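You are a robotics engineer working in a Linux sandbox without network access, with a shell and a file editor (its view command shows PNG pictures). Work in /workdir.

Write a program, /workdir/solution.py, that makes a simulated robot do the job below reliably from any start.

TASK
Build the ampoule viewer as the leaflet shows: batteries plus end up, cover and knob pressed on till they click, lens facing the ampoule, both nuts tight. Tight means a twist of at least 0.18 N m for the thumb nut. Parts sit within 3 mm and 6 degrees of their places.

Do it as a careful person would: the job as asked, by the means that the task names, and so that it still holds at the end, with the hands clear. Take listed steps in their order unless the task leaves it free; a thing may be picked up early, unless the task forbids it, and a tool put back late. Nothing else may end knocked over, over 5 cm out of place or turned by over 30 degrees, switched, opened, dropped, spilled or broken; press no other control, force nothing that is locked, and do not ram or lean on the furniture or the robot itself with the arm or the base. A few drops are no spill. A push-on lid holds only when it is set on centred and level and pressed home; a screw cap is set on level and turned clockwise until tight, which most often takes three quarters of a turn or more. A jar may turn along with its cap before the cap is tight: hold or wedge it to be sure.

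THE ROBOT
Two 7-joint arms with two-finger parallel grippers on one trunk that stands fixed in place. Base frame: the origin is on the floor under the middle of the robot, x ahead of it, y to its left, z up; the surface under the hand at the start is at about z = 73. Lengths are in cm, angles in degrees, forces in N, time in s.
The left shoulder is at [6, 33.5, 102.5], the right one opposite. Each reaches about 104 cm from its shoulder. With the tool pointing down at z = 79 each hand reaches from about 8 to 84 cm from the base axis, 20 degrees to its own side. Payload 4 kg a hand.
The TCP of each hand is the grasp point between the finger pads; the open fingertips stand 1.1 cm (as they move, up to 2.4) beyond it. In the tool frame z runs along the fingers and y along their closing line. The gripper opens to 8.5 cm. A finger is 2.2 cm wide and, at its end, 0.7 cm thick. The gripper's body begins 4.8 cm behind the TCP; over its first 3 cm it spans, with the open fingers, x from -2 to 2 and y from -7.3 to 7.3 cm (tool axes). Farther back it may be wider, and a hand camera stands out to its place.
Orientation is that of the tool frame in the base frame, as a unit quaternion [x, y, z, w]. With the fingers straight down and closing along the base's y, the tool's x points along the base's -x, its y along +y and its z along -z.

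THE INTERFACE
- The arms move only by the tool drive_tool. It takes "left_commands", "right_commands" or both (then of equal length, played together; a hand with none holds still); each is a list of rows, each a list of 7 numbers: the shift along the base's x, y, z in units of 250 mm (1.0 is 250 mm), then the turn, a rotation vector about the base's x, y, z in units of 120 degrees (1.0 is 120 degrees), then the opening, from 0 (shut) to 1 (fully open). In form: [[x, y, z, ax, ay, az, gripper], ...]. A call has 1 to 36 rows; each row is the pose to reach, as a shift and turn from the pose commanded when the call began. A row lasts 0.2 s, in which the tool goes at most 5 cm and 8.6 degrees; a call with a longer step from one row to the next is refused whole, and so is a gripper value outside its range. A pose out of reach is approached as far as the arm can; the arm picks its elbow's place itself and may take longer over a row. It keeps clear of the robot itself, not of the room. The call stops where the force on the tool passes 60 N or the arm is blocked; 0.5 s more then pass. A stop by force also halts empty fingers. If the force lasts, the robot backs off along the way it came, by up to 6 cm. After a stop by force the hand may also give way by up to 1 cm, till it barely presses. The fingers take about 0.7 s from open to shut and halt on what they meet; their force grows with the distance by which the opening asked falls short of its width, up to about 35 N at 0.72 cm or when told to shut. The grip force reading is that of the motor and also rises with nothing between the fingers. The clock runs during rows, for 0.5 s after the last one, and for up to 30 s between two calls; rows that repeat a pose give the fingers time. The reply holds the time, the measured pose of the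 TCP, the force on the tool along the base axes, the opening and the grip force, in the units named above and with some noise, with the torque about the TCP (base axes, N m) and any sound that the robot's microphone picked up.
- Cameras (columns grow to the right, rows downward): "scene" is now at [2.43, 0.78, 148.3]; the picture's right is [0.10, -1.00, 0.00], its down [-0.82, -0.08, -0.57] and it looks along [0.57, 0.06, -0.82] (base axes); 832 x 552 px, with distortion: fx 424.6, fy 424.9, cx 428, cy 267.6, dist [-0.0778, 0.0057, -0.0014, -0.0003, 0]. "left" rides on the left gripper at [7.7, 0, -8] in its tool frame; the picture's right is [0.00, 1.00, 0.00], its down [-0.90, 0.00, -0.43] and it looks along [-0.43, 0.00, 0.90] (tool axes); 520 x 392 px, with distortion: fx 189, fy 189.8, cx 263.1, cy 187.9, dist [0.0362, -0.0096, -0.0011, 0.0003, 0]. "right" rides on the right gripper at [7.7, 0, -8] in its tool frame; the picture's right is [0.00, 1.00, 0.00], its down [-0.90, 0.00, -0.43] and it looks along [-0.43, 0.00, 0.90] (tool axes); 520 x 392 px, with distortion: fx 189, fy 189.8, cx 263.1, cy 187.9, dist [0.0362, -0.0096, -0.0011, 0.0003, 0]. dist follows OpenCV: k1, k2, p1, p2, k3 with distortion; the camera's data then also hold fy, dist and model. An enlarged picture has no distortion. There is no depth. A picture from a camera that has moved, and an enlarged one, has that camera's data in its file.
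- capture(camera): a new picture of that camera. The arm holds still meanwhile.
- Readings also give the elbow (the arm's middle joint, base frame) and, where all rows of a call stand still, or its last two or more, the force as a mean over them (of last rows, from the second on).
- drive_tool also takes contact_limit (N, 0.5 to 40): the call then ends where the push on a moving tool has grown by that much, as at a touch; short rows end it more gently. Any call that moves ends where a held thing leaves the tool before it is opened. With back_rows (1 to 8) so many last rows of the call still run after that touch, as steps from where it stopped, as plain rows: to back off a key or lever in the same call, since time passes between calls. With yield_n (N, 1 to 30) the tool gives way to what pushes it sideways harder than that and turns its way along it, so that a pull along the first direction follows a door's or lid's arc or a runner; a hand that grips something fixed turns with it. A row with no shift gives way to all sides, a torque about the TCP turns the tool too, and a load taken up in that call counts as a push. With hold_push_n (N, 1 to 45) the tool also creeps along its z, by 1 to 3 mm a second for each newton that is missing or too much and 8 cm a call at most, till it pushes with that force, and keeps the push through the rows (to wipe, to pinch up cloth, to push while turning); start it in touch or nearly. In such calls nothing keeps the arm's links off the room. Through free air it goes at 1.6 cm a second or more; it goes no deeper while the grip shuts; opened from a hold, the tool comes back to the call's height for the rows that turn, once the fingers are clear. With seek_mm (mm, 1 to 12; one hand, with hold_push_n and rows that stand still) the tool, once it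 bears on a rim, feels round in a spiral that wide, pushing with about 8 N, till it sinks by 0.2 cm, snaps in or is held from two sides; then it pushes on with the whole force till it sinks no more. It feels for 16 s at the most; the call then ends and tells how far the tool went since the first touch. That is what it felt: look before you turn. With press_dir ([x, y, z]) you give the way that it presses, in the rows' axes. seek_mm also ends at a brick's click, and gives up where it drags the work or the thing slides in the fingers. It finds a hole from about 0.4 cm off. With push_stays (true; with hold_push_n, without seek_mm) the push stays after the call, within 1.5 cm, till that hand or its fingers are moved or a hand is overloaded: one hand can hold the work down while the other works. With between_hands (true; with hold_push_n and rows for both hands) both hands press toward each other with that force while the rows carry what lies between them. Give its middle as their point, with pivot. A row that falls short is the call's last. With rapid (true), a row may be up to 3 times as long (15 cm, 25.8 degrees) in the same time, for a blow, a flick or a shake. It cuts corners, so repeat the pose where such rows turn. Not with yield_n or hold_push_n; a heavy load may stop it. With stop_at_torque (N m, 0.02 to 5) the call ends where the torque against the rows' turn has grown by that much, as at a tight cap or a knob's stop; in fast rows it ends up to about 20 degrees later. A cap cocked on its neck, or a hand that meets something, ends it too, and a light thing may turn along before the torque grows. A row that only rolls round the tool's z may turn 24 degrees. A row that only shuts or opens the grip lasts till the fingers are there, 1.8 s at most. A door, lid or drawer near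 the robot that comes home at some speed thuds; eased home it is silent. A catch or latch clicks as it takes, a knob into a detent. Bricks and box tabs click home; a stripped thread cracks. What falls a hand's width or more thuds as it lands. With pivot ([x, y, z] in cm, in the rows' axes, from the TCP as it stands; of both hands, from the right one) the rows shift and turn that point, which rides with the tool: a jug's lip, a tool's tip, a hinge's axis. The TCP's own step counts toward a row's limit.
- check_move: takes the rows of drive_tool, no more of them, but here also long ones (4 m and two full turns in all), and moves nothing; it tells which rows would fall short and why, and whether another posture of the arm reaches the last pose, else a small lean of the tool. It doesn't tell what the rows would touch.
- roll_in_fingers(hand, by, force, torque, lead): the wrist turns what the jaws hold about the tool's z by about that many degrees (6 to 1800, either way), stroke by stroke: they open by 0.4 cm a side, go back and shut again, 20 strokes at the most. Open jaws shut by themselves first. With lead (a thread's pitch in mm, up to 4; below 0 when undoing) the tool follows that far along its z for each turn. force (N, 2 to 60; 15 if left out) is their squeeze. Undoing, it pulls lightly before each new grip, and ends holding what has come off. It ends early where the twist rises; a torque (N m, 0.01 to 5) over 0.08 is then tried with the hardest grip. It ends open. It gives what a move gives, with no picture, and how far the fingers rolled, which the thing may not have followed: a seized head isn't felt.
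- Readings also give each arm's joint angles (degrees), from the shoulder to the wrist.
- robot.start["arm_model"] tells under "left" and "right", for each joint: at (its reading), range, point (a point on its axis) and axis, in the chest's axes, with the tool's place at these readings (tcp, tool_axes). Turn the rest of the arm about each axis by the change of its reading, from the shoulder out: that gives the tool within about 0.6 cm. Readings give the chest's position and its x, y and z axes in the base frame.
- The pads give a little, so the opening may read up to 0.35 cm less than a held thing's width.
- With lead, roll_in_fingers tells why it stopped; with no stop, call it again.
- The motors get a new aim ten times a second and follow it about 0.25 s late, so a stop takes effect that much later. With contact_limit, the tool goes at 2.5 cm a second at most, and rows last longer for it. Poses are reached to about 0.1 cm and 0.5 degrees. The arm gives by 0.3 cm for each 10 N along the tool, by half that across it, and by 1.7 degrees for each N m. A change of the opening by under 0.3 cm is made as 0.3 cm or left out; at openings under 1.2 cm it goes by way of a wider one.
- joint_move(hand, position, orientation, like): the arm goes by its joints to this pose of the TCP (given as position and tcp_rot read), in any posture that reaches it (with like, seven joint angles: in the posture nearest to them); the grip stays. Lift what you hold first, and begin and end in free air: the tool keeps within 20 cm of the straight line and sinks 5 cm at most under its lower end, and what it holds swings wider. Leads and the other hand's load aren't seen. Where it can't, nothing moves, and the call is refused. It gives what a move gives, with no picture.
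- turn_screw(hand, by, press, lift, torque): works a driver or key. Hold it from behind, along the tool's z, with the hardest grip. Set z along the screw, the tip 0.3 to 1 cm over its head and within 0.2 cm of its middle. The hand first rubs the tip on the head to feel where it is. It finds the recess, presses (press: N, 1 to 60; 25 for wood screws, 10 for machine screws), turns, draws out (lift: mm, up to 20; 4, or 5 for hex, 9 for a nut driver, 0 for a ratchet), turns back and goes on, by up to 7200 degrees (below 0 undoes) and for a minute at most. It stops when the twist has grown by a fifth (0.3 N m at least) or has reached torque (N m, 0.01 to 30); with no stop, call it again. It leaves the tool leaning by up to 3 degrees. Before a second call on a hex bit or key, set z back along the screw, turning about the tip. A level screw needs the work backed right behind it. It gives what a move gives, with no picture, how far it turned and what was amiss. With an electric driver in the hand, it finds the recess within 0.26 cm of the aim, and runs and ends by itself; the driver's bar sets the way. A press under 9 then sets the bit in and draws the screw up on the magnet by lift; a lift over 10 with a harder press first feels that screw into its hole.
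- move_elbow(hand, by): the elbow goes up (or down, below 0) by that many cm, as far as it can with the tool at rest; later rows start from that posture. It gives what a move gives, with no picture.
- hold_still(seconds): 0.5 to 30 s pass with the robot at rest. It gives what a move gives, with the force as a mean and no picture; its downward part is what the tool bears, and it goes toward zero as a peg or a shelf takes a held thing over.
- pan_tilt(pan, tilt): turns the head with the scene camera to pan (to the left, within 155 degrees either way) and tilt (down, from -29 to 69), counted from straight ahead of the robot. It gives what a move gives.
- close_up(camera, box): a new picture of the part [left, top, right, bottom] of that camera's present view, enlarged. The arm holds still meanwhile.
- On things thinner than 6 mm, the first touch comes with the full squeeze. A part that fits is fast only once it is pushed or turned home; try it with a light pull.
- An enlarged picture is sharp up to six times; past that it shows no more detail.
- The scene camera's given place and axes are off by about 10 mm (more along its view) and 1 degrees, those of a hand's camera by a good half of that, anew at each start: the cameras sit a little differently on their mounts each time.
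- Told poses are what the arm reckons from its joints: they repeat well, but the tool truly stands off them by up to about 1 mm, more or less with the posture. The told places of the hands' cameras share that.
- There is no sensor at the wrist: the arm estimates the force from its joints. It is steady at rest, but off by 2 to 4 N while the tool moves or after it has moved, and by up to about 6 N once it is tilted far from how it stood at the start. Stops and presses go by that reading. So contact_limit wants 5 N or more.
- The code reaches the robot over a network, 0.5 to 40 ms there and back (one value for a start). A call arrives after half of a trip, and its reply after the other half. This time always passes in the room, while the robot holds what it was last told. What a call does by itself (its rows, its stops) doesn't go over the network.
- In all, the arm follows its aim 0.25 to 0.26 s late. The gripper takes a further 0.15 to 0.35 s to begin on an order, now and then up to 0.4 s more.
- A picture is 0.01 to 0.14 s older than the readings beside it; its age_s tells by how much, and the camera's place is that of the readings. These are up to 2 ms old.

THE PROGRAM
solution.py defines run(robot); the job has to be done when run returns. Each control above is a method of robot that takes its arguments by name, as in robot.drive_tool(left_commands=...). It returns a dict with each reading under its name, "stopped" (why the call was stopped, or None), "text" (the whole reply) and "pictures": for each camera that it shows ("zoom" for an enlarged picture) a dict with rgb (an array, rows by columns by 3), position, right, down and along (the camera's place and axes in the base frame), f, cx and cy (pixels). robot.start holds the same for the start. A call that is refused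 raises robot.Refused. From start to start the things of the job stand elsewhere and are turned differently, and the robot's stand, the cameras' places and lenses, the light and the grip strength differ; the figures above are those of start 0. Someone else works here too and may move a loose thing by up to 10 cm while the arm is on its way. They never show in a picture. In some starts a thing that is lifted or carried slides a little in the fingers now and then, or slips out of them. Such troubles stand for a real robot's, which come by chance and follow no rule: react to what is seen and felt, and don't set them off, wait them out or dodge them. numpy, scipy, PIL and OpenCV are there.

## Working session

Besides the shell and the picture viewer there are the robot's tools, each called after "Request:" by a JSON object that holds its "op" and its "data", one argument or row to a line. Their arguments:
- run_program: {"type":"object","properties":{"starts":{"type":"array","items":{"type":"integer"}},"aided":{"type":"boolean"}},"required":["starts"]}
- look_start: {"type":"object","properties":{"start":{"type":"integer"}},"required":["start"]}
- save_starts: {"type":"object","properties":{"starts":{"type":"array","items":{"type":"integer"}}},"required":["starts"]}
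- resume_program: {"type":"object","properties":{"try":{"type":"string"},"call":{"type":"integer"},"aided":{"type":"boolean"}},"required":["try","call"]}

Start 0 reads:
time_s: 0.0
left_position: [49.64, 22.12, 106.2]
left_tcp_rot: [0.0, 1.0, 0.0, 0.0]
left_wrist_force: [0.0, 0.0, 0.0]
left_moment: [0.0, 0.0, 0.0]
left_width: 8.52
left_finger_force: 0.0
left_joint angles: [-3.6, 21.6, -26.1, 79.1, 9.4, 81.5, 157.6]
left_elbow: [21.09, 34.6, 141.71]
right_position: [43.01, -16.2, 113.63]
right_tcp_rot: [-0.002, 1.0, 0.0, 0.001]
right_wrist_force: [0.0, 0.0, 0.0]
right_moment: [0.0, 0.0, 0.0]
right_width: 8.52
right_finger_force: 0.1
right_joint angles: [-1.3, 15.7, -35.9, 74.6, 9.2, 92.5, 147.1]
right_elbow: [16.99, -33.9, 143.11]
chest position: [0.01, 0.0, 102.49]
chest axes: [[1.0, 0.0004, 0.0], [-0.0004, 1.0, 0.0], [0.0, 0.0, 1.0]]
head pan, tilt: [5.6, 55.0]
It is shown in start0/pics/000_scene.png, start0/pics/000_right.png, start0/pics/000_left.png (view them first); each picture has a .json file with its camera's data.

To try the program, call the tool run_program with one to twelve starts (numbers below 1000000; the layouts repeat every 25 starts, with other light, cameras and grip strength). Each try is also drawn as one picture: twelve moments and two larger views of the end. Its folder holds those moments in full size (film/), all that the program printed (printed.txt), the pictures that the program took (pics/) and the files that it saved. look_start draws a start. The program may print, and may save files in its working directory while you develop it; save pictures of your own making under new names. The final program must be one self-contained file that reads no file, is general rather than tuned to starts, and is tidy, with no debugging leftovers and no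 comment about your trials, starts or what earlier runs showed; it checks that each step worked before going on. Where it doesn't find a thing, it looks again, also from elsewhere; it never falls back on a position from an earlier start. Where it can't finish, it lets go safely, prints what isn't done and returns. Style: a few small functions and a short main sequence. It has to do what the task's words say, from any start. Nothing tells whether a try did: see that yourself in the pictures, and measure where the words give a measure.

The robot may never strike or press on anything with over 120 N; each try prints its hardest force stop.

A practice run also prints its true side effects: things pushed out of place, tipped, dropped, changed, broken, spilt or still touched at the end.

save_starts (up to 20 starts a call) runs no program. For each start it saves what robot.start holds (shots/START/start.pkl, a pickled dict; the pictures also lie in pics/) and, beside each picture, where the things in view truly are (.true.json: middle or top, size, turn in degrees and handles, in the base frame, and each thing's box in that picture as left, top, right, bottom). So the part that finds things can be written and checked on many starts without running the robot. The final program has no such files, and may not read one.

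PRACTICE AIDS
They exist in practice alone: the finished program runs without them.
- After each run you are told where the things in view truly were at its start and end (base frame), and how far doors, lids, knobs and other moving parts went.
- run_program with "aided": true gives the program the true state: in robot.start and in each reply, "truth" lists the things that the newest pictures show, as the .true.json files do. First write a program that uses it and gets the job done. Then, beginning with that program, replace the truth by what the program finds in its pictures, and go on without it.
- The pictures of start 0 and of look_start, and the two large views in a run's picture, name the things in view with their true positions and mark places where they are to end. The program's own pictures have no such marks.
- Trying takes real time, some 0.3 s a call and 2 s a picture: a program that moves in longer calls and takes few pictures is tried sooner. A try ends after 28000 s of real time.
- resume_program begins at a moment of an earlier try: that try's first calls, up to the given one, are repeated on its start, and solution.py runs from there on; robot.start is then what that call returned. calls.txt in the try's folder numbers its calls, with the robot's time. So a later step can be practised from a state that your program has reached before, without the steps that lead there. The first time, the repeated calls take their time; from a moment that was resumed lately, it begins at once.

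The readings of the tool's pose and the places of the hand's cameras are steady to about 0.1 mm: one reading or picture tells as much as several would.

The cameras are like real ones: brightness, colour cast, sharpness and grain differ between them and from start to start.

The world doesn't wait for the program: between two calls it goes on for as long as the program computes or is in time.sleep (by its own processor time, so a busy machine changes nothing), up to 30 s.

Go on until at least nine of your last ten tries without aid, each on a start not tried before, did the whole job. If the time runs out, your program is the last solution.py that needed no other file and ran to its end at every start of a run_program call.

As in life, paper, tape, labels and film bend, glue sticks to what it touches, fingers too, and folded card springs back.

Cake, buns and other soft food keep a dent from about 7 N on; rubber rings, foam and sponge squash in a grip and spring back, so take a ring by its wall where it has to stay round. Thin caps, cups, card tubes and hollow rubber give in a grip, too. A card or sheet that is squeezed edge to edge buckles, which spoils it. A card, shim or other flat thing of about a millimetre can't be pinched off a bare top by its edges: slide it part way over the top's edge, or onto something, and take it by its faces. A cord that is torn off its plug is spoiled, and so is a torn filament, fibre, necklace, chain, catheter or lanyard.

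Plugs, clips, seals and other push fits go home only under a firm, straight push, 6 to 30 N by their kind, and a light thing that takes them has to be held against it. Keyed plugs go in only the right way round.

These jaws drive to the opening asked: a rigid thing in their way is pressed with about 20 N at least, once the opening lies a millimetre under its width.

```bash
cd /workdir; ls -laR . | head -60; cat start0/pics/*.json; nproc; free -g; python3 -c "import cv2, numpy, scipy; print(cv2.__version__, numpy.__version__, scipy.__version__)"
```

```text
.:
total 16
drwxr-xr-x  4 agent agent 4096 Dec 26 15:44 .
drwxr-xr-x 22 root  root  4096 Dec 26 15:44 ..
drwxr-xr-x  2 agent agent 4096 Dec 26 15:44 pics
drwxr-xr-x  3 agent agent 4096 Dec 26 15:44 start0

./pics:
total 8
drwxr-xr-x 2 agent agent 4096 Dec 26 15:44 .
drwxr-xr-x 4 agent agent 4096 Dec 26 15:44 ..

./start0:
total 12
drwxr-xr-x 3 agent agent 4096 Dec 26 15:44 .
drwxr-xr-x 4 agent agent 4096 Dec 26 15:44 ..
drwxr-xr-x 2 agent agent 4096 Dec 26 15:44 pics

./start0/pics:
total 1180
drwxr-xr-x 2 agent agent   4096 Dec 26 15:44 .
drwxr-xr-x 3 agent agent   4096 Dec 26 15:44 ..
-rw-r--r-- 1 agent agent    273 Jan  1  1970 000_left.json
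-rw-r--r-- 1 agent agent 306920 Jan  1  1970 000_left.png
-rw-r--r-- 1 agent agent    271 Jan  1  1970 000_right.json
-rw-r--r-- 1 agent agent 284475 Jan  1  1970 000_right.png
-rw-r--r-- 1 agent agent    272 Jan  1  1970 000_scene.json
-rw-r--r-- 1 agent agent 593084 Jan  1  1970 000_scene.png
{"position": [42.07, 22.12, 114.25], "right": [-0.002, 1.0, -0.0011], "down": [0.9025, 0.0022, 0.4307], "along": [0.4307, -0.0001, -0.9025], "f": 189.0, "cx": 263.1, "cy": 187.9, "fy": 189.8, "dist": [0.0362, -0.0096, -0.0011, 0.0003, 0], "model": "radial", "age_s": 0.041}{"position": [35.43, -16.19, 121.54], "right": [-0.0044, 1.0, -0.001], "down": [0.9021, 0.0044, 0.4316], "along": [0.4316, 0.001, -0.9021], "f": 189.0, "cx": 263.1, "cy": 187.9, "fy": 189.8, "dist": [0.0362, -0.0096, -0.0011, 0.0003, 0], "model": "radial", "age_s": 0.04}{"position": [2.43, 0.78, 148.3], "right": [0.0972, -0.9953, 0.0], "down": [-0.8157, -0.0796, -0.573], "along": [0.5703, 0.0557, -0.8195], "f": 424.6, "cx": 428.0, "cy": 267.6, "fy": 424.9, "dist": [-0.0778, 0.0057, -0.0014, -0.0003, 0], "model": "radial", "age_s": 0.047}2
               total        used        free      shared  buff/cache   available
Mem:               3           0           3           0           0           3
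Swap:              0           0           0
4.12.0 2.3.5 1.16.1
```

View /workdir/start0/pics/000_scene.png

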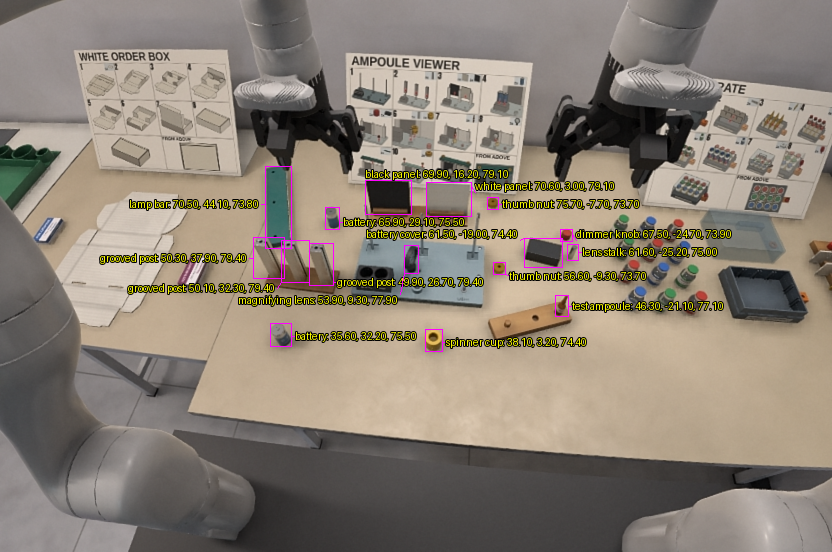

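View /workdir/start0/pics/000_right.png

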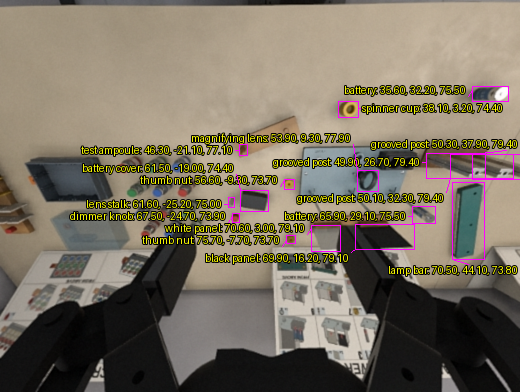

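View /workdir/start0/pics/000_left.png

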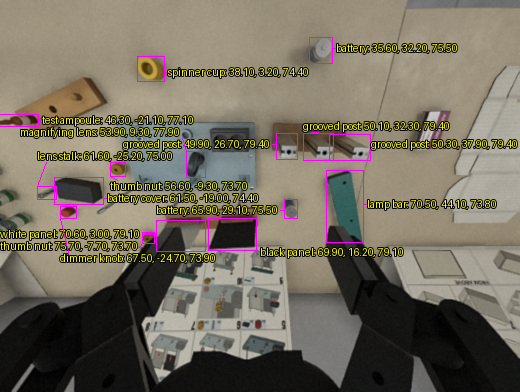

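Request:
{"op": "save_starts", "data": {
  "starts": [0,1,2,3,4,5,6,7,8,9,10,11]
}}

```text
shots/0: start.pkl, pics/000_scene.true.json, pics/000_right.true.json, pics/000_left.true.json
shots/1: start.pkl, pics/000_scene.true.json, pics/000_right.true.json, pics/000_left.true.json
shots/2: start.pkl, pics/000_scene.true.json, pics/000_right.true.json, pics/000_left.true.json
shots/3: start.pkl, pics/000_scene.true.json, pics/000_right.true.json, pics/000_left.true.json
shots/4: start.pkl, pics/000_scene.true.json, pics/000_right.true.json, pics/000_left.true.json
shots/5: start.pkl, pics/000_scene.true.json, pics/000_right.true.json, pics/000_left.true.json
shots/6: start.pkl, pics/000_scene.true.json, pics/000_right.true.json, pics/000_left.true.json
shots/7: start.pkl, pics/000_scene.true.json, pics/000_right.true.json, pics/000_left.true.json
shots/8: start.pkl, pics/000_scene.true.json, pics/000_right.true.json, pics/000_left.true.json
shots/9: start.pkl, pics/000_scene.true.json, pics/000_right.true.json, pics/000_left.true.json
shots/10: start.pkl, pics/000_scene.true.json, pics/000_right.true.json, pics/000_left.true.json
shots/11: start.pkl, pics/000_scene.true.json, pics/000_right.true.json, pics/000_left.true.json
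```

```bash
cd /workdir; cat > solution.py <<'E'
import pickle
def run(robot):
    print({k:v for k,v in robot.start.items() if k not in('pictures',)})
    print([a for a in dir(robot) if not a.startswith('_')])
    for b in ([340,50,440,120],[435,50,535,120],[340,105,440,190],[435,105,535,190],[335,45,545,200],[340,200,500,320],[240,160,360,300],[480,190,600,350]):
        r=robot.close_up(camera='scene',box=b)
        print(r['text'])
E
```

```text
(no output)
```

Request:
{"op": "run_program", "data": {
  "starts": [0],
  "aided": true
}}

```text
start 0: the program ran to its end; ended at 0 s after 8 calls; force stops 0; side effects: none; picture: runs/002_start0/film.png
truly, at the start (base frame, cm): grooved post middle [50.3, 37.9, 79.4], turned -92.0 degrees; grooved post middle [50.1, 32.3, 79.4], turned -92.0 degrees; grooved post middle [49.9, 26.7, 79.4], turned -92.0 degrees; black panel middle [69.9, 16.2, 79.1], turned -87.0 degrees; white panel middle [70.6, 3.0, 79.1], turned -87.0 degrees; lamp bar middle [70.5, 44.1, 73.8], turned 19.0 degrees; battery middle [65.9, 29.1, 75.5], turned 66.0 degrees; battery middle [35.6, 32.2, 75.5], turned -1.0 degrees; spinner cup middle [38.1, 3.2, 74.4], turned 62.0 degrees; lens stalk middle [61.6, -25.2, 75.0], turned 159.0 degrees; magnifying lens middle [53.9, 9.3, 77.9], turned -17.0 degrees; test ampoule middle [46.3, -21.1, 77.1], turned -69.0 degrees; thumb nut middle [56.6, -9.3, 73.7], turned -14.0 degrees; thumb nut middle [75.7, -7.7, 73.7], turned 14.0 degrees; battery cover middle [61.5, -19.0, 74.4], turned -102.0 degrees; dimmer knob middle [67.5, -24.7, 73.9], turned -51.0 degrees
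truly, at the end (base frame, cm): grooved post middle [50.3, 37.9, 79.4], turned -92.0 degrees; grooved post middle [50.1, 32.3, 79.4], turned -92.0 degrees; grooved post middle [49.9, 26.7, 79.4], turned -92.0 degrees; black panel middle [69.9, 16.2, 79.1], turned -87.0 degrees; white panel middle [70.6, 3.0, 79.1], turned -87.0 degrees; lamp bar middle [70.5, 44.1, 73.8], turned 19.0 degrees; battery middle [65.9, 29.1, 75.5], turned 66.0 degrees; battery middle [35.6, 32.2, 75.5], turned -1.0 degrees; spinner cup middle [38.1, 3.2, 74.4], turned 62.0 degrees; lens stalk middle [61.6, -25.2, 75.0], turned 159.0 degrees; magnifying lens middle [53.9, 9.3, 77.9], turned -17.0 degrees; test ampoule middle [46.3, -21.1, 77.1], turned -69.0 degrees; thumb nut middle [56.6, -9.3, 73.7], turned -14.0 degrees; thumb nut middle [75.7, -7.7, 73.7], turned 14.0 degrees; battery cover middle [61.5, -19.0, 74.4], turned -102.0 degrees; dimmer knob middle [67.5, -24.7, 73.9], turned -51.0 degrees
poule', 'centre': [46.3, -21.1, 77.1], 'size': [1.6, 1.6, 7.5], 'yaw': -69.0, 'tilt': 0, 'foot_top_z': [73.4, 80.9]}, {'name': 'thumb nut', 'centre': [56.6, -9.3, 73.7], 'size': [2.6, 2.6, 1.5], 'yaw': -14.0, 'tilt': 0, 'foot_top_z': [73.0, 74.5]}, {'name': 'thumb nut', 'centre': [75.7, -7.7, 73.7], 'size': [2.6, 2.6, 1.5], 'yaw': 14.0, 'tilt': 0, 'foot_top_z': [73.0, 74.5]}, {'name': 'battery cover', 'centre': [61.5, -19.0, 74.4], 'size': [7.2, 4.2, 2.8], 'yaw': -102.0, 'tilt': 0, 'foot_top_z': [73.0, 75.8]}, {'name': 'dimmer knob', 'centre': [67.5, -24.7, 73.9], 'size': [2.2, 2.2, 1.8], 'yaw': -51.0, 'tilt': 0, 'foot_top_z': [73.0, 74.8]}], 'arm_model': {'left': {'at': [-3.59, 21.57, -26.14, 79.12, 9.43, 81.45, 157.63], 'range': [[-175.0, 175.0], [-126.0, 126.0], [-175.0, 175.0], [2.0,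 145.0], [-175.0, 175.0], [-117.0, 117.0], [-175.0, 175.0]], 'point': [[6.0, 33.0, -12.84], [5.97, 33.54, 0.0], [13.64, 34.66, 19.57], [21.14, 34.55, 39.23], [39.97, 26.13, 36.24], [49.66, 22.13, 34.67], [49.65, 22.11, 17.92]], 'axis': [[0.0, 0.0, -1.0], [-0.0626, 0.998, 0.0], [0.3668, 0.023, 0.93], [0.3527, 0.9216, -0.162], [0.9146, -0.3761, -0.1485], [0.3804, 0.9248, 0.0001], [0.0002, 0.0, -1.0]], 'slides': [False, False, False, False, False, False, False], 'tcp': [49.66, 22.11, 3.72], 'tool_axes': [[-1.0, -0.0003, -0.0002], [-0.0003, 1.0, 0.0], [0.0002, 0.0, -1.0]]}, 'right': {'at': [-1.34, 15.73, -35.88, 74.56, 9.19, 92.49, 147.07], 'range': [[-175.0, 175.0], [-126.0, 126.0], [-175.0, 175.0], [2.0, 145.0], [-175.0, 175.0], [-117.0, 117.0], [-175.0, 175.0]], 'point': [[6.0, -33.0, -12.84], [5.99, -33.54, 0.0], [11.67, -34.31, 20.25], [17.03, -33.92, 40.6], [34.13, -22.02, 41.63], [42.98, -16.23, 42.1], [42.99, -16.21, 25.36]], 'axis': [[0.0, 0.0, 1.0], [0.0234, 0.9997, 0.0], [-0.271, 0.0063, -0.9625], [-0.5451, 0.8232, 0.1589], [-0.8369, -0.5455, -0.0446], [-0.5461, 0.8377, -0.0006], [-0.0012, -0.0001, 1.0]], 'slides': [False, False, False, False, False, False, False], 'tcp': [43.01, -16.21, 11.15], 'tool_axes': [[-1.0, -0.0029, -0.0012], [-0.0029, 1.0, 0.0001], [0.0012, 0.0001, -1.0]]}}}
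['Refused', 'start']
7.48 times; it has an f, cx and cy of its own
7.43 times; it has an f, cx and cy of its own
6.33 times; it has an f, cx and cy of its own
6.31 times; it has an f, cx and cy of its own
3.43 times; it has an f, cx and cy of its own
4.57 times; it has an f, cx and cy of its own
3.86 times; it has an f, cx and cy of its own
3.39 times; it has an f, cx and cy of its own
```

```bash
cd /workdir; ls -R runs/002_start0; cat runs/002_start0/printed.txt | head -c 5000; cat runs/002_start0/calls.txt; cat shots/0/pics/000_scene.true.json; ls pics
```

```text
runs/002_start0:
calls.txt
film
film.png
pics
printed.txt
solution.py

runs/002_start0/film:
00_0s.png
01_0s.png
02_0s.png
03_0s.png
04_0s.png
05_0s.png
06_0s.png
07_0s.png
08_0s.png
09_0s.png
10_0s.png
11_0s.png

runs/002_start0/pics:
000_left.json
000_left.png
000_right.json
000_right.png
000_scene.json
000_scene.png
001_zoom.json
001_zoom.png
002_zoom.json
002_zoom.png
003_zoom.json
003_zoom.png
004_zoom.json
004_zoom.png
005_zoom.json
005_zoom.png
006_zoom.json
006_zoom.png
007_zoom.json
007_zoom.png
008_zoom.json
008_zoom.png
{'stopped': None, 'text': 'time_s: 0.0\nleft_position: [49.64, 22.12, 106.2]\nleft_tcp_rot: [0.0, 1.0, 0.0, 0.0]\nleft_wrist_force: [0.0, 0.0, 0.0]\nleft_moment: [0.0, 0.0, 0.0]\nleft_width: 8.52\nleft_finger_force: 0.0\nleft_joint angles: [-3.6, 21.6, -26.1, 79.1, 9.4, 81.5, 157.6]\nleft_elbow: [21.09, 34.6, 141.71]\nright_position: [43.01, -16.2, 113.63]\nright_tcp_rot: [-0.002, 1.0, 0.0, 0.001]\nright_wrist_force: [0.0, 0.0, 0.0]\nright_moment: [0.0, 0.0, 0.0]\nright_width: 8.52\nright_finger_force: 0.1\nright_joint angles: [-1.3, 15.7, -35.9, 74.6, 9.2, 92.5, 147.1]\nright_elbow: [16.99, -33.9, 143.11]\nchest position: [0.01, 0.0, 102.49]\nchest axes: [[1.0, 0.0004, 0.0], [-0.0004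, 1.0, 0.0], [0.0, 0.0, 1.0]]\nhead pan, tilt: [5.6, 55.0]', 'time_s': 0.0, 'left_position': [49.64, 22.12, 106.2], 'left_tcp_rot': [0.0, 1.0, 0.0, 0.0], 'left_wrist_force': [0.0, 0.0, 0.0], 'left_moment': [0.0, 0.0, 0.0], 'left_width': 8.52, 'left_finger_force': 0.0, 'left_joint angles': [-3.6, 21.6, -26.1, 79.1, 9.4, 81.5, 157.6], 'left_elbow': [21.09, 34.6, 141.71], 'right_position': [43.01, -16.2, 113.63], 'right_tcp_rot': [-0.002, 1.0, 0.0, 0.001], 'right_wrist_force': [0.0, 0.0, 0.0], 'right_moment': [0.0, 0.0, 0.0], 'right_width': 8.52, 'right_finger_force': 0.1, 'right_joint angles': [-1.3, 15.7, -35.9, 74.6, 9.2, 92.5, 147.1], 'right_elbow': [16.99, -33.9, 143.11], 'chest position': [0.01, 0.0, 102.49], 'chest axes': [[1.0, 0.0004, 0.0], [-0.0004, 1.0, 0.0], [0.0, 0.0, 1.0]], 'head pan, tilt': [5.6, 55.0], 'truth': [{'name': 'grooved post', 'centre': [50.3, 37.9, 79.4], 'size': [2.4, 2.0, 11.2], 'yaw': -92.0, 'tilt': 0, 'foot_top_z': [73.8, 85.0]}, {'name': 'grooved post', 'centre': [50.1, 32.3, 79.4], 'size': [2.4, 2.0, 11.2], 'yaw': -92.0, 'tilt': 0, 'foot_top_z': [73.8, 85.0]}, {'name': 'grooved post', 'centre': [49.9, 26.7, 79.4], 'size': [2.4, 2.0, 11.2], 'yaw': -92.0, 'tilt': 0, 'foot_top_z': [73.8, 85.0]}, {'name': 'black panel', 'centre': [69.9, 16.2, 79.1], 'size': [9.4, 0.3, 10.7], 'yaw': -87.0, 'tilt': 2, 'foot_top_z': [73.8, 84.5]}, {'name': 'white panel', 'centre': [70.6, 3.0, 79.1], 'size': [9.4, 0.3, 10.7], 'yaw': -87.0, 'tilt': 2, 'foot_top_z': [73.8, 84.5]}, {'name': 'lamp bar', 'centre': [70.5, 44.1, 73.8], 'size': [26.0, 5.0, 1.6], 'yaw': 19.0, 'tilt': 0, 'foot_top_z': [73.0, 74.6]}, {'name': 'battery', 'centre': [65.9, 29.1, 75.5], 'size': [2.6, 2.6, 5.0], 'yaw': 66.0, 'tilt': 0, 'foot_top_z': [73.0, 78.0]}, {'name': 'battery', 'centre': [35.6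, 32.2, 75.5], 'size': [2.6, 2.6, 5.0], 'yaw': -1.0, 'tilt': 0, 'foot_top_z': [73.0, 78.0]}, {'name': 'spinner cup', 'centre': [38.1, 3.2, 74.4], 'size': [3.2, 3.2, 2.8], 'yaw': 62.0, 'tilt': 0, 'foot_top_z': [73.0, 75.8]}, {'name': 'lens stalk', 'centre': [61.6, -25.2, 75.0], 'size': [1.2, 1.2, 4.0], 'yaw': 159.0, 'tilt': 0, 'foot_top_z': [73.0, 77.0]}, {'name': 'magnifying lens', 'centre': [53.9, 9.3, 77.9], 'size': [5.0, 2.0, 6.6], 'yaw': -17.0, 'tilt': 0, 'foot_top_z': [74.6, 81.1]}, {'name': 'test ampoule', 'centre': [46.3, -21.1, 77.1], 'size': [1.6, 1.6, 7.5], 'yaw': -69.0, 'tilt': 0, 'foot_top_z': [73.4, 80.9]}, {'name': 'thumb nut', 'centre': [56.6, -9.3, 73.7], 'size': [2.6, 2.6, 1.5], 'yaw': -14.0, 'tilt': 0, 'foot_top_z': [73.0, 74.5]}, {'name': 'thumb nut', 'centre': [75.7, -7.7, 73.7], 'size': [2.6, 2.6, 1.5], 'yaw': 14.0, 'tilt': 0, 'foot_top_z': [73.0, 74.5]}, {'name': 'battery cover', 'centre': [61.5, -19.0, 74.4], 'size': [7.2, 4.2, 2.8], 'yaw': -102.0, 'tilt': 0, 'foot_top_z': [73.0, 75.8]}, {'name': 'dimmer knob', 'centre': [67.5, -24.7, 73.9], 'size': [2.2, 2.2, 1.8], 'yaw': -51.0, 'tilt': 0, 'foot_top_z': [73.0, 74.8]}], 'arm_model': {'left': {'at': [-3.59, 21.57, -26.14, 79.12, 9.43, 81.45, 157.63], 'range': [[-175.0, 175.0], [-126.0, 126.0], [-175.0, 175.0], [2.0, 145.0], [-175.0, 175.0], [-117.0, 117.0], [-175.0, 175.0]], 'point': [[6.0, 33.0, -12.84], [5.97, 33.54, 0.0], [13.64, 34.66, 19.57], [21.14, 34.55, 39.23], [39.97, 26.13, 36.24], [49.66, 22.13, 34.67], [49.65, 22.11, 17.92]], 'axis': [[0.0, 0.0, -1.0], [-0.0626, 0.998, 0.0], [0.3668, 0.023, 0.93], [0.3527, 0.9216, -0.162], [0.9146, -0.3761, -0.1485], [0.3804, 0.9248, 0.0001], [0.0002, 0.0, -1.0]], 'slides': [False, False, False, False, False, False, False], 'tcp': [49.66, 22.11, 3.72],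 'tool_axes': [[-1.0, -0.0003, -0.0002], [-0.0003, 1.0, 0.0], [0.0002, 0.0, -1.0]]}, 'right': {'at': [-1.34, 15.73, -35.88, 74.56, 9.19, 92.49, 147.07], 'range': [[-175.0, 175.0], [-126.0, 126.0], [-175.0, 175.0], [2.0, 145.0], [-175.0, 175.0], [-117.0, 117.0], [-175.0, 175.0]], 'point': [[6.0, -33.0, -12.84], [5.99, -33.54, 0.0], [11.67, -34.31, 20.25], [17.03, -33.92, 40.6], [34.13, -22.02, 41.63], [42.98, -16.23, 42.1], [42.99, -16.21, 25.36]], 'axis': [[0.0, 0.0, 1.0], [0.0234, 0.9997, 0.0], [-0.271, 0.0063, -0.9625], [-0.5451, 0.8232, 0.1589], [-0.8369, -0.5455, -0.0446], [-0.5461, 0.8377, -0.0006], [-0.0012, -0.0001, 1.0]], 'slides': [False, False, False, False, False, False, False], 'tcp':1 0.0 s close_up
2 0.1 s close_up
3 0.1 s close_up
4 0.1 s close_up
5 0.1 s close_up
6 0.2 s close_up
7 0.2 s close_up
8 0.2 s close_up
{"time_s": 0.0, "things": [{"name": "grooved post", "centre": [50.3, 37.9, 79.4], "size": [2.4, 2.0, 11.2], "yaw": -92.0, "tilt": 0, "foot_top_z": [73.8, 85.0], "box": [253, 237, 284, 278]}, {"name": "grooved post", "centre": [50.1, 32.3, 79.4], "size": [2.4, 2.0, 11.2], "yaw": -92.0, "tilt": 0, "foot_top_z": [73.8, 85.0], "box": [281, 240, 309, 282]}, {"name": "grooved post", "centre": [49.9, 26.7, 79.4], "size": [2.4, 2.0, 11.2], "yaw": -92.0, "tilt": 0, "foot_top_z": [73.8, 85.0], "box": [309, 243, 333, 285]}, {"name": "black panel", "centre": [69.9, 16.2, 79.1], "size": [9.4, 0.3, 10.7], "yaw": -87.0, "tilt": 2, "foot_top_z": [73.8, 84.5], "box": [365, 180, 411, 214]}, {"name": "white panel", "centre": [70.6, 3.0, 79.1], "size": [9.4, 0.3, 10.7], "yaw": -87.0, "tilt": 2, "foot_top_z": [73.8, 84.5], "box": [426, 182, 471, 216]}, {"name": "lamp bar", "centre": [70.5, 44.1, 73.8], "size": [26.0, 5.0, 1.6], "yaw": 19.0, "tilt": 0, "foot_top_z": [73.0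, 74.6], "box": [265, 166, 291, 248]}, {"name": "battery", "centre": [65.9, 29.1, 75.5], "size": [2.6, 2.6, 5.0], "yaw": 66.0, "tilt": 0, "foot_top_z": [73.0, 78.0], "box": [325, 207, 339, 229]}, {"name": "battery", "centre": [35.6, 32.2, 75.5], "size": [2.6, 2.6, 5.0], "yaw": -1.0, "tilt": 0, "foot_top_z": [73.0, 78.0], "box": [270, 323, 291, 346]}, {"name": "spinner cup", "centre": [38.1, 3.2, 74.4], "size": [3.2, 3.2, 2.8], "yaw": 62.0, "tilt": 0, "foot_top_z": [73.0, 75.8], "box": [425, 329, 442, 351]}, {"name": "lens stalk", "centre": [61.6, -25.2, 75.0], "size": [1.2, 1.2, 4.0], "yaw": 159.0, "tilt": 0, "foot_top_z": [73.0, 77.0], "box": [567, 244, 578, 260]}, {"name": "magnifying lens", "centre": [53.9, 9.3, 77.9], "size": [5.0, 2.0, 6.6], "yaw": -17.0, "tilt": 0, "foot_top_z": [74.6, 81.1], "box": [404, 245, 418, 273]}, {"name": "test ampoule", "centre": [46.3, -21.1, 77.1], "size": [1.6, 1.6, 7.5], "yaw": -69.0, "tilt": 0, "foot_top_z": [73.4, 80.9], "box": [555, 295, 568, 316]}, {"name": "thumb nut", "centre": [56.6, -9.3, 73.7], "size": [2.6, 2.6, 1.5], "yaw": -14.0, "tilt": 0, "foot_top_z": [73.0, 74.5], "box": [493, 262, 505, 274]}, {"name": "thumb nut", "centre": [75.7, -7.7, 73.7], "size": [2.6, 2.6, 1.5], "yaw": 14.0, "tilt": 0, "foot_top_z": [73.0, 74.5], "box": [487, 197, 498, 209]}, {"name": "battery cover", "centre": [61.5, -19.0, 74.4], "size": [7.2, 4.2, 2.8], "yaw": -102.0, "tilt": 0, "foot_top_z": [73.0, 75.8], "box": [524, 238, 562, 267]}, {"name": "dimmer knob", "centre": [67.5, -24.7, 73.9], "size": [2.2, 2.2, 1.8], "yaw": -51.0, "tilt": 0, "foot_top_z": [73.0, 74.8], "box": [560, 229, 572, 241]}]}
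```

View /workdir/runs/002_start0/pics/005_zoom.png

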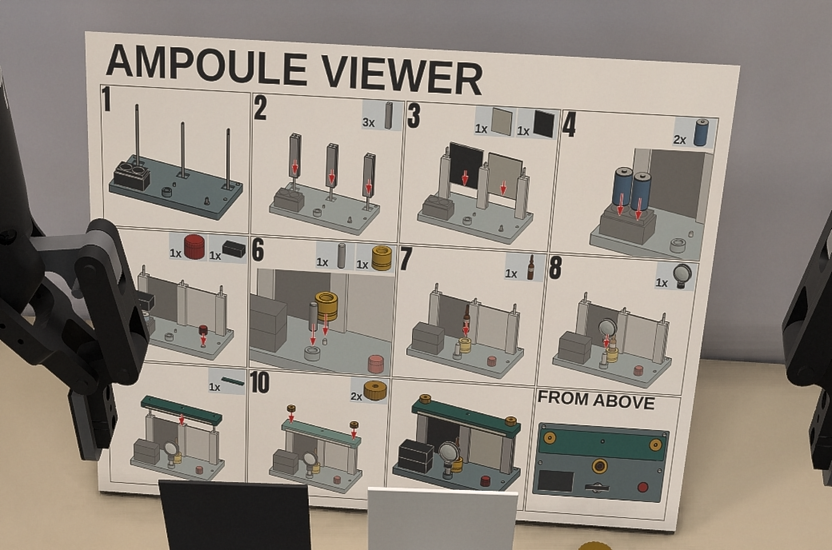

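View /workdir/runs/002_start0/pics/006_zoom.png

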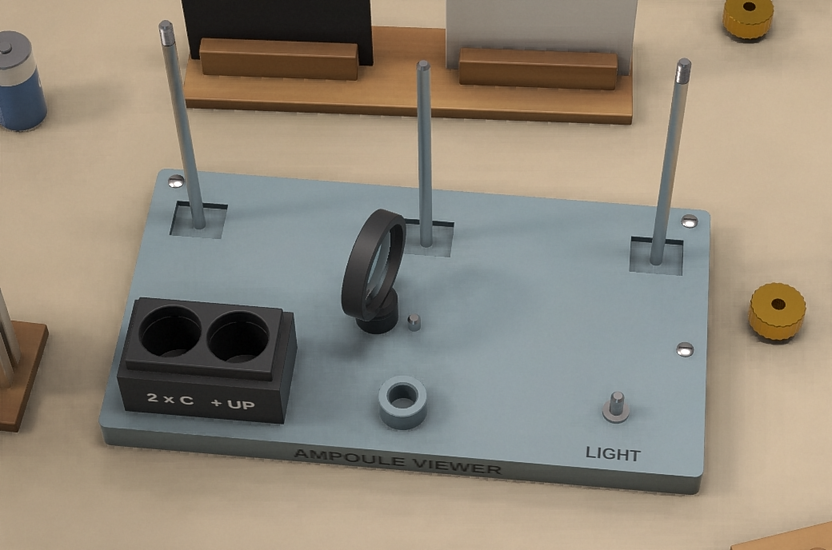

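View /workdir/runs/002_start0/film.png

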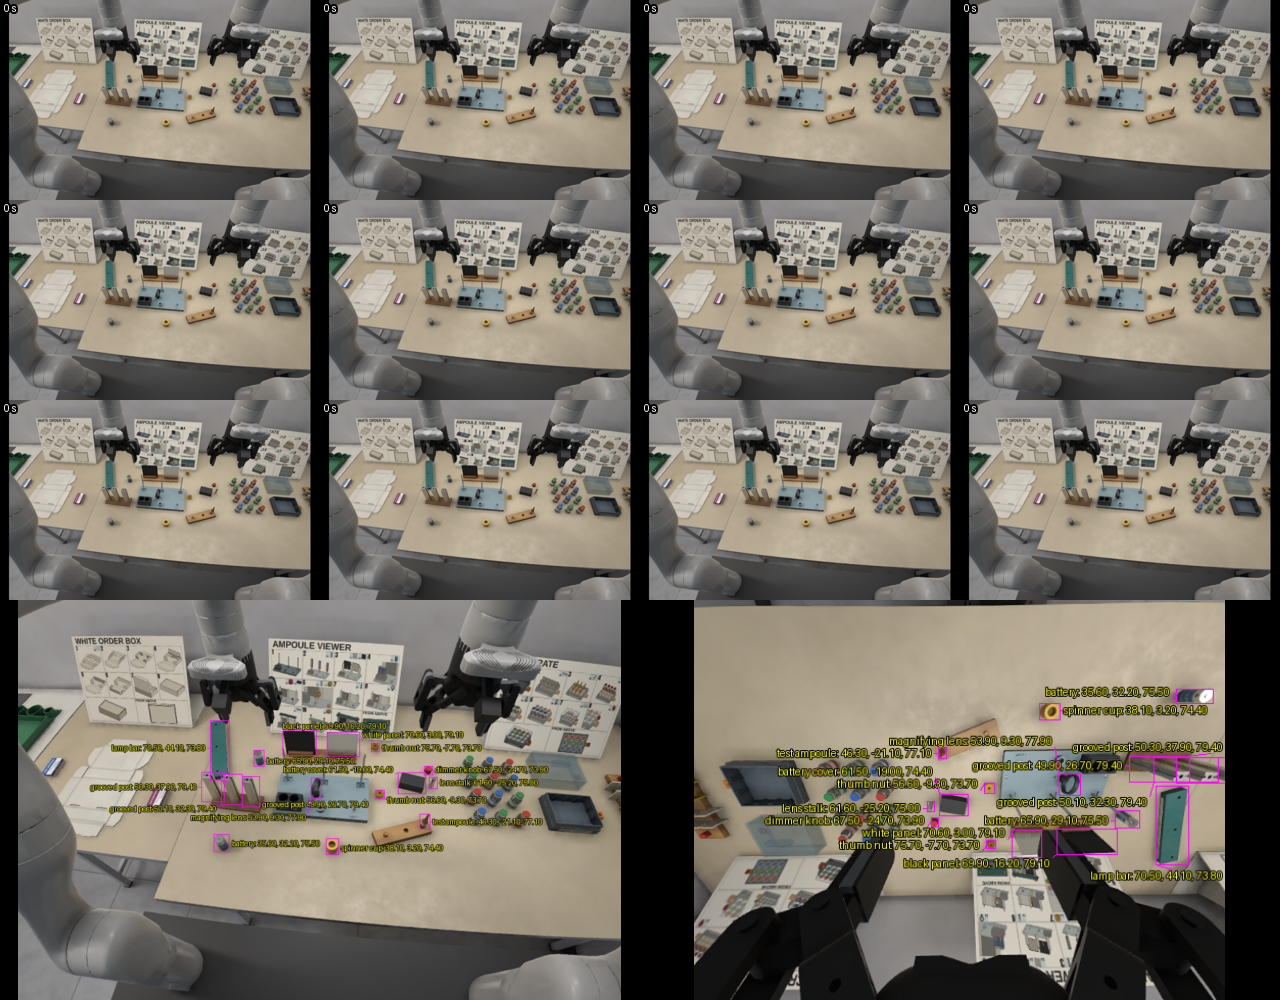

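```bash
cd /workdir; cat > mont.py <<'E'
import sys
from PIL import Image, ImageDraw
def mont(fs,out,cols=2,scale=1.0,label=True):
    ims=[Image.open(f).convert('RGB') for f in fs]
    ims=[i.resize((int(i.width*scale),int(i.height*scale)),Image.LANCZOS) for i in ims]
    w=max(i.width for i in ims);h=max(i.height for i in ims)
    rows=(len(ims)+cols-1)//cols
    M=Image.new('RGB',(w*cols,h*rows))
    for k,i in enumerate(ims):
        if label: ImageDraw.Draw(i).text((3,3),'/'.join(fs[k].split('/')[-3:]),fill=(255,0,0))
        M.paste(i,(k%cols*w,k//cols*h))
    M.save(out)
if __name__=='__main__':
    mont(sys.argv[4:],sys.argv[1],int(sys.argv[2]),float(sys.argv[3]))
E
python3 mont.py m1.png 2 1 runs/002_start0/pics/00{1,2,3,4}_zoom.png; python3 mont.py m2.png 2 1 runs/002_start0/pics/00{7,8}_zoom.png; python3 mont.py m3.png 2 1 shots/{1,2,3,4,5,6}/pics/000_scene.png;  python3 mont.py m4.png 2 1 shots/{0,7,8,9,10,11}/pics/000_scene.png
```

```text
(no output)
```

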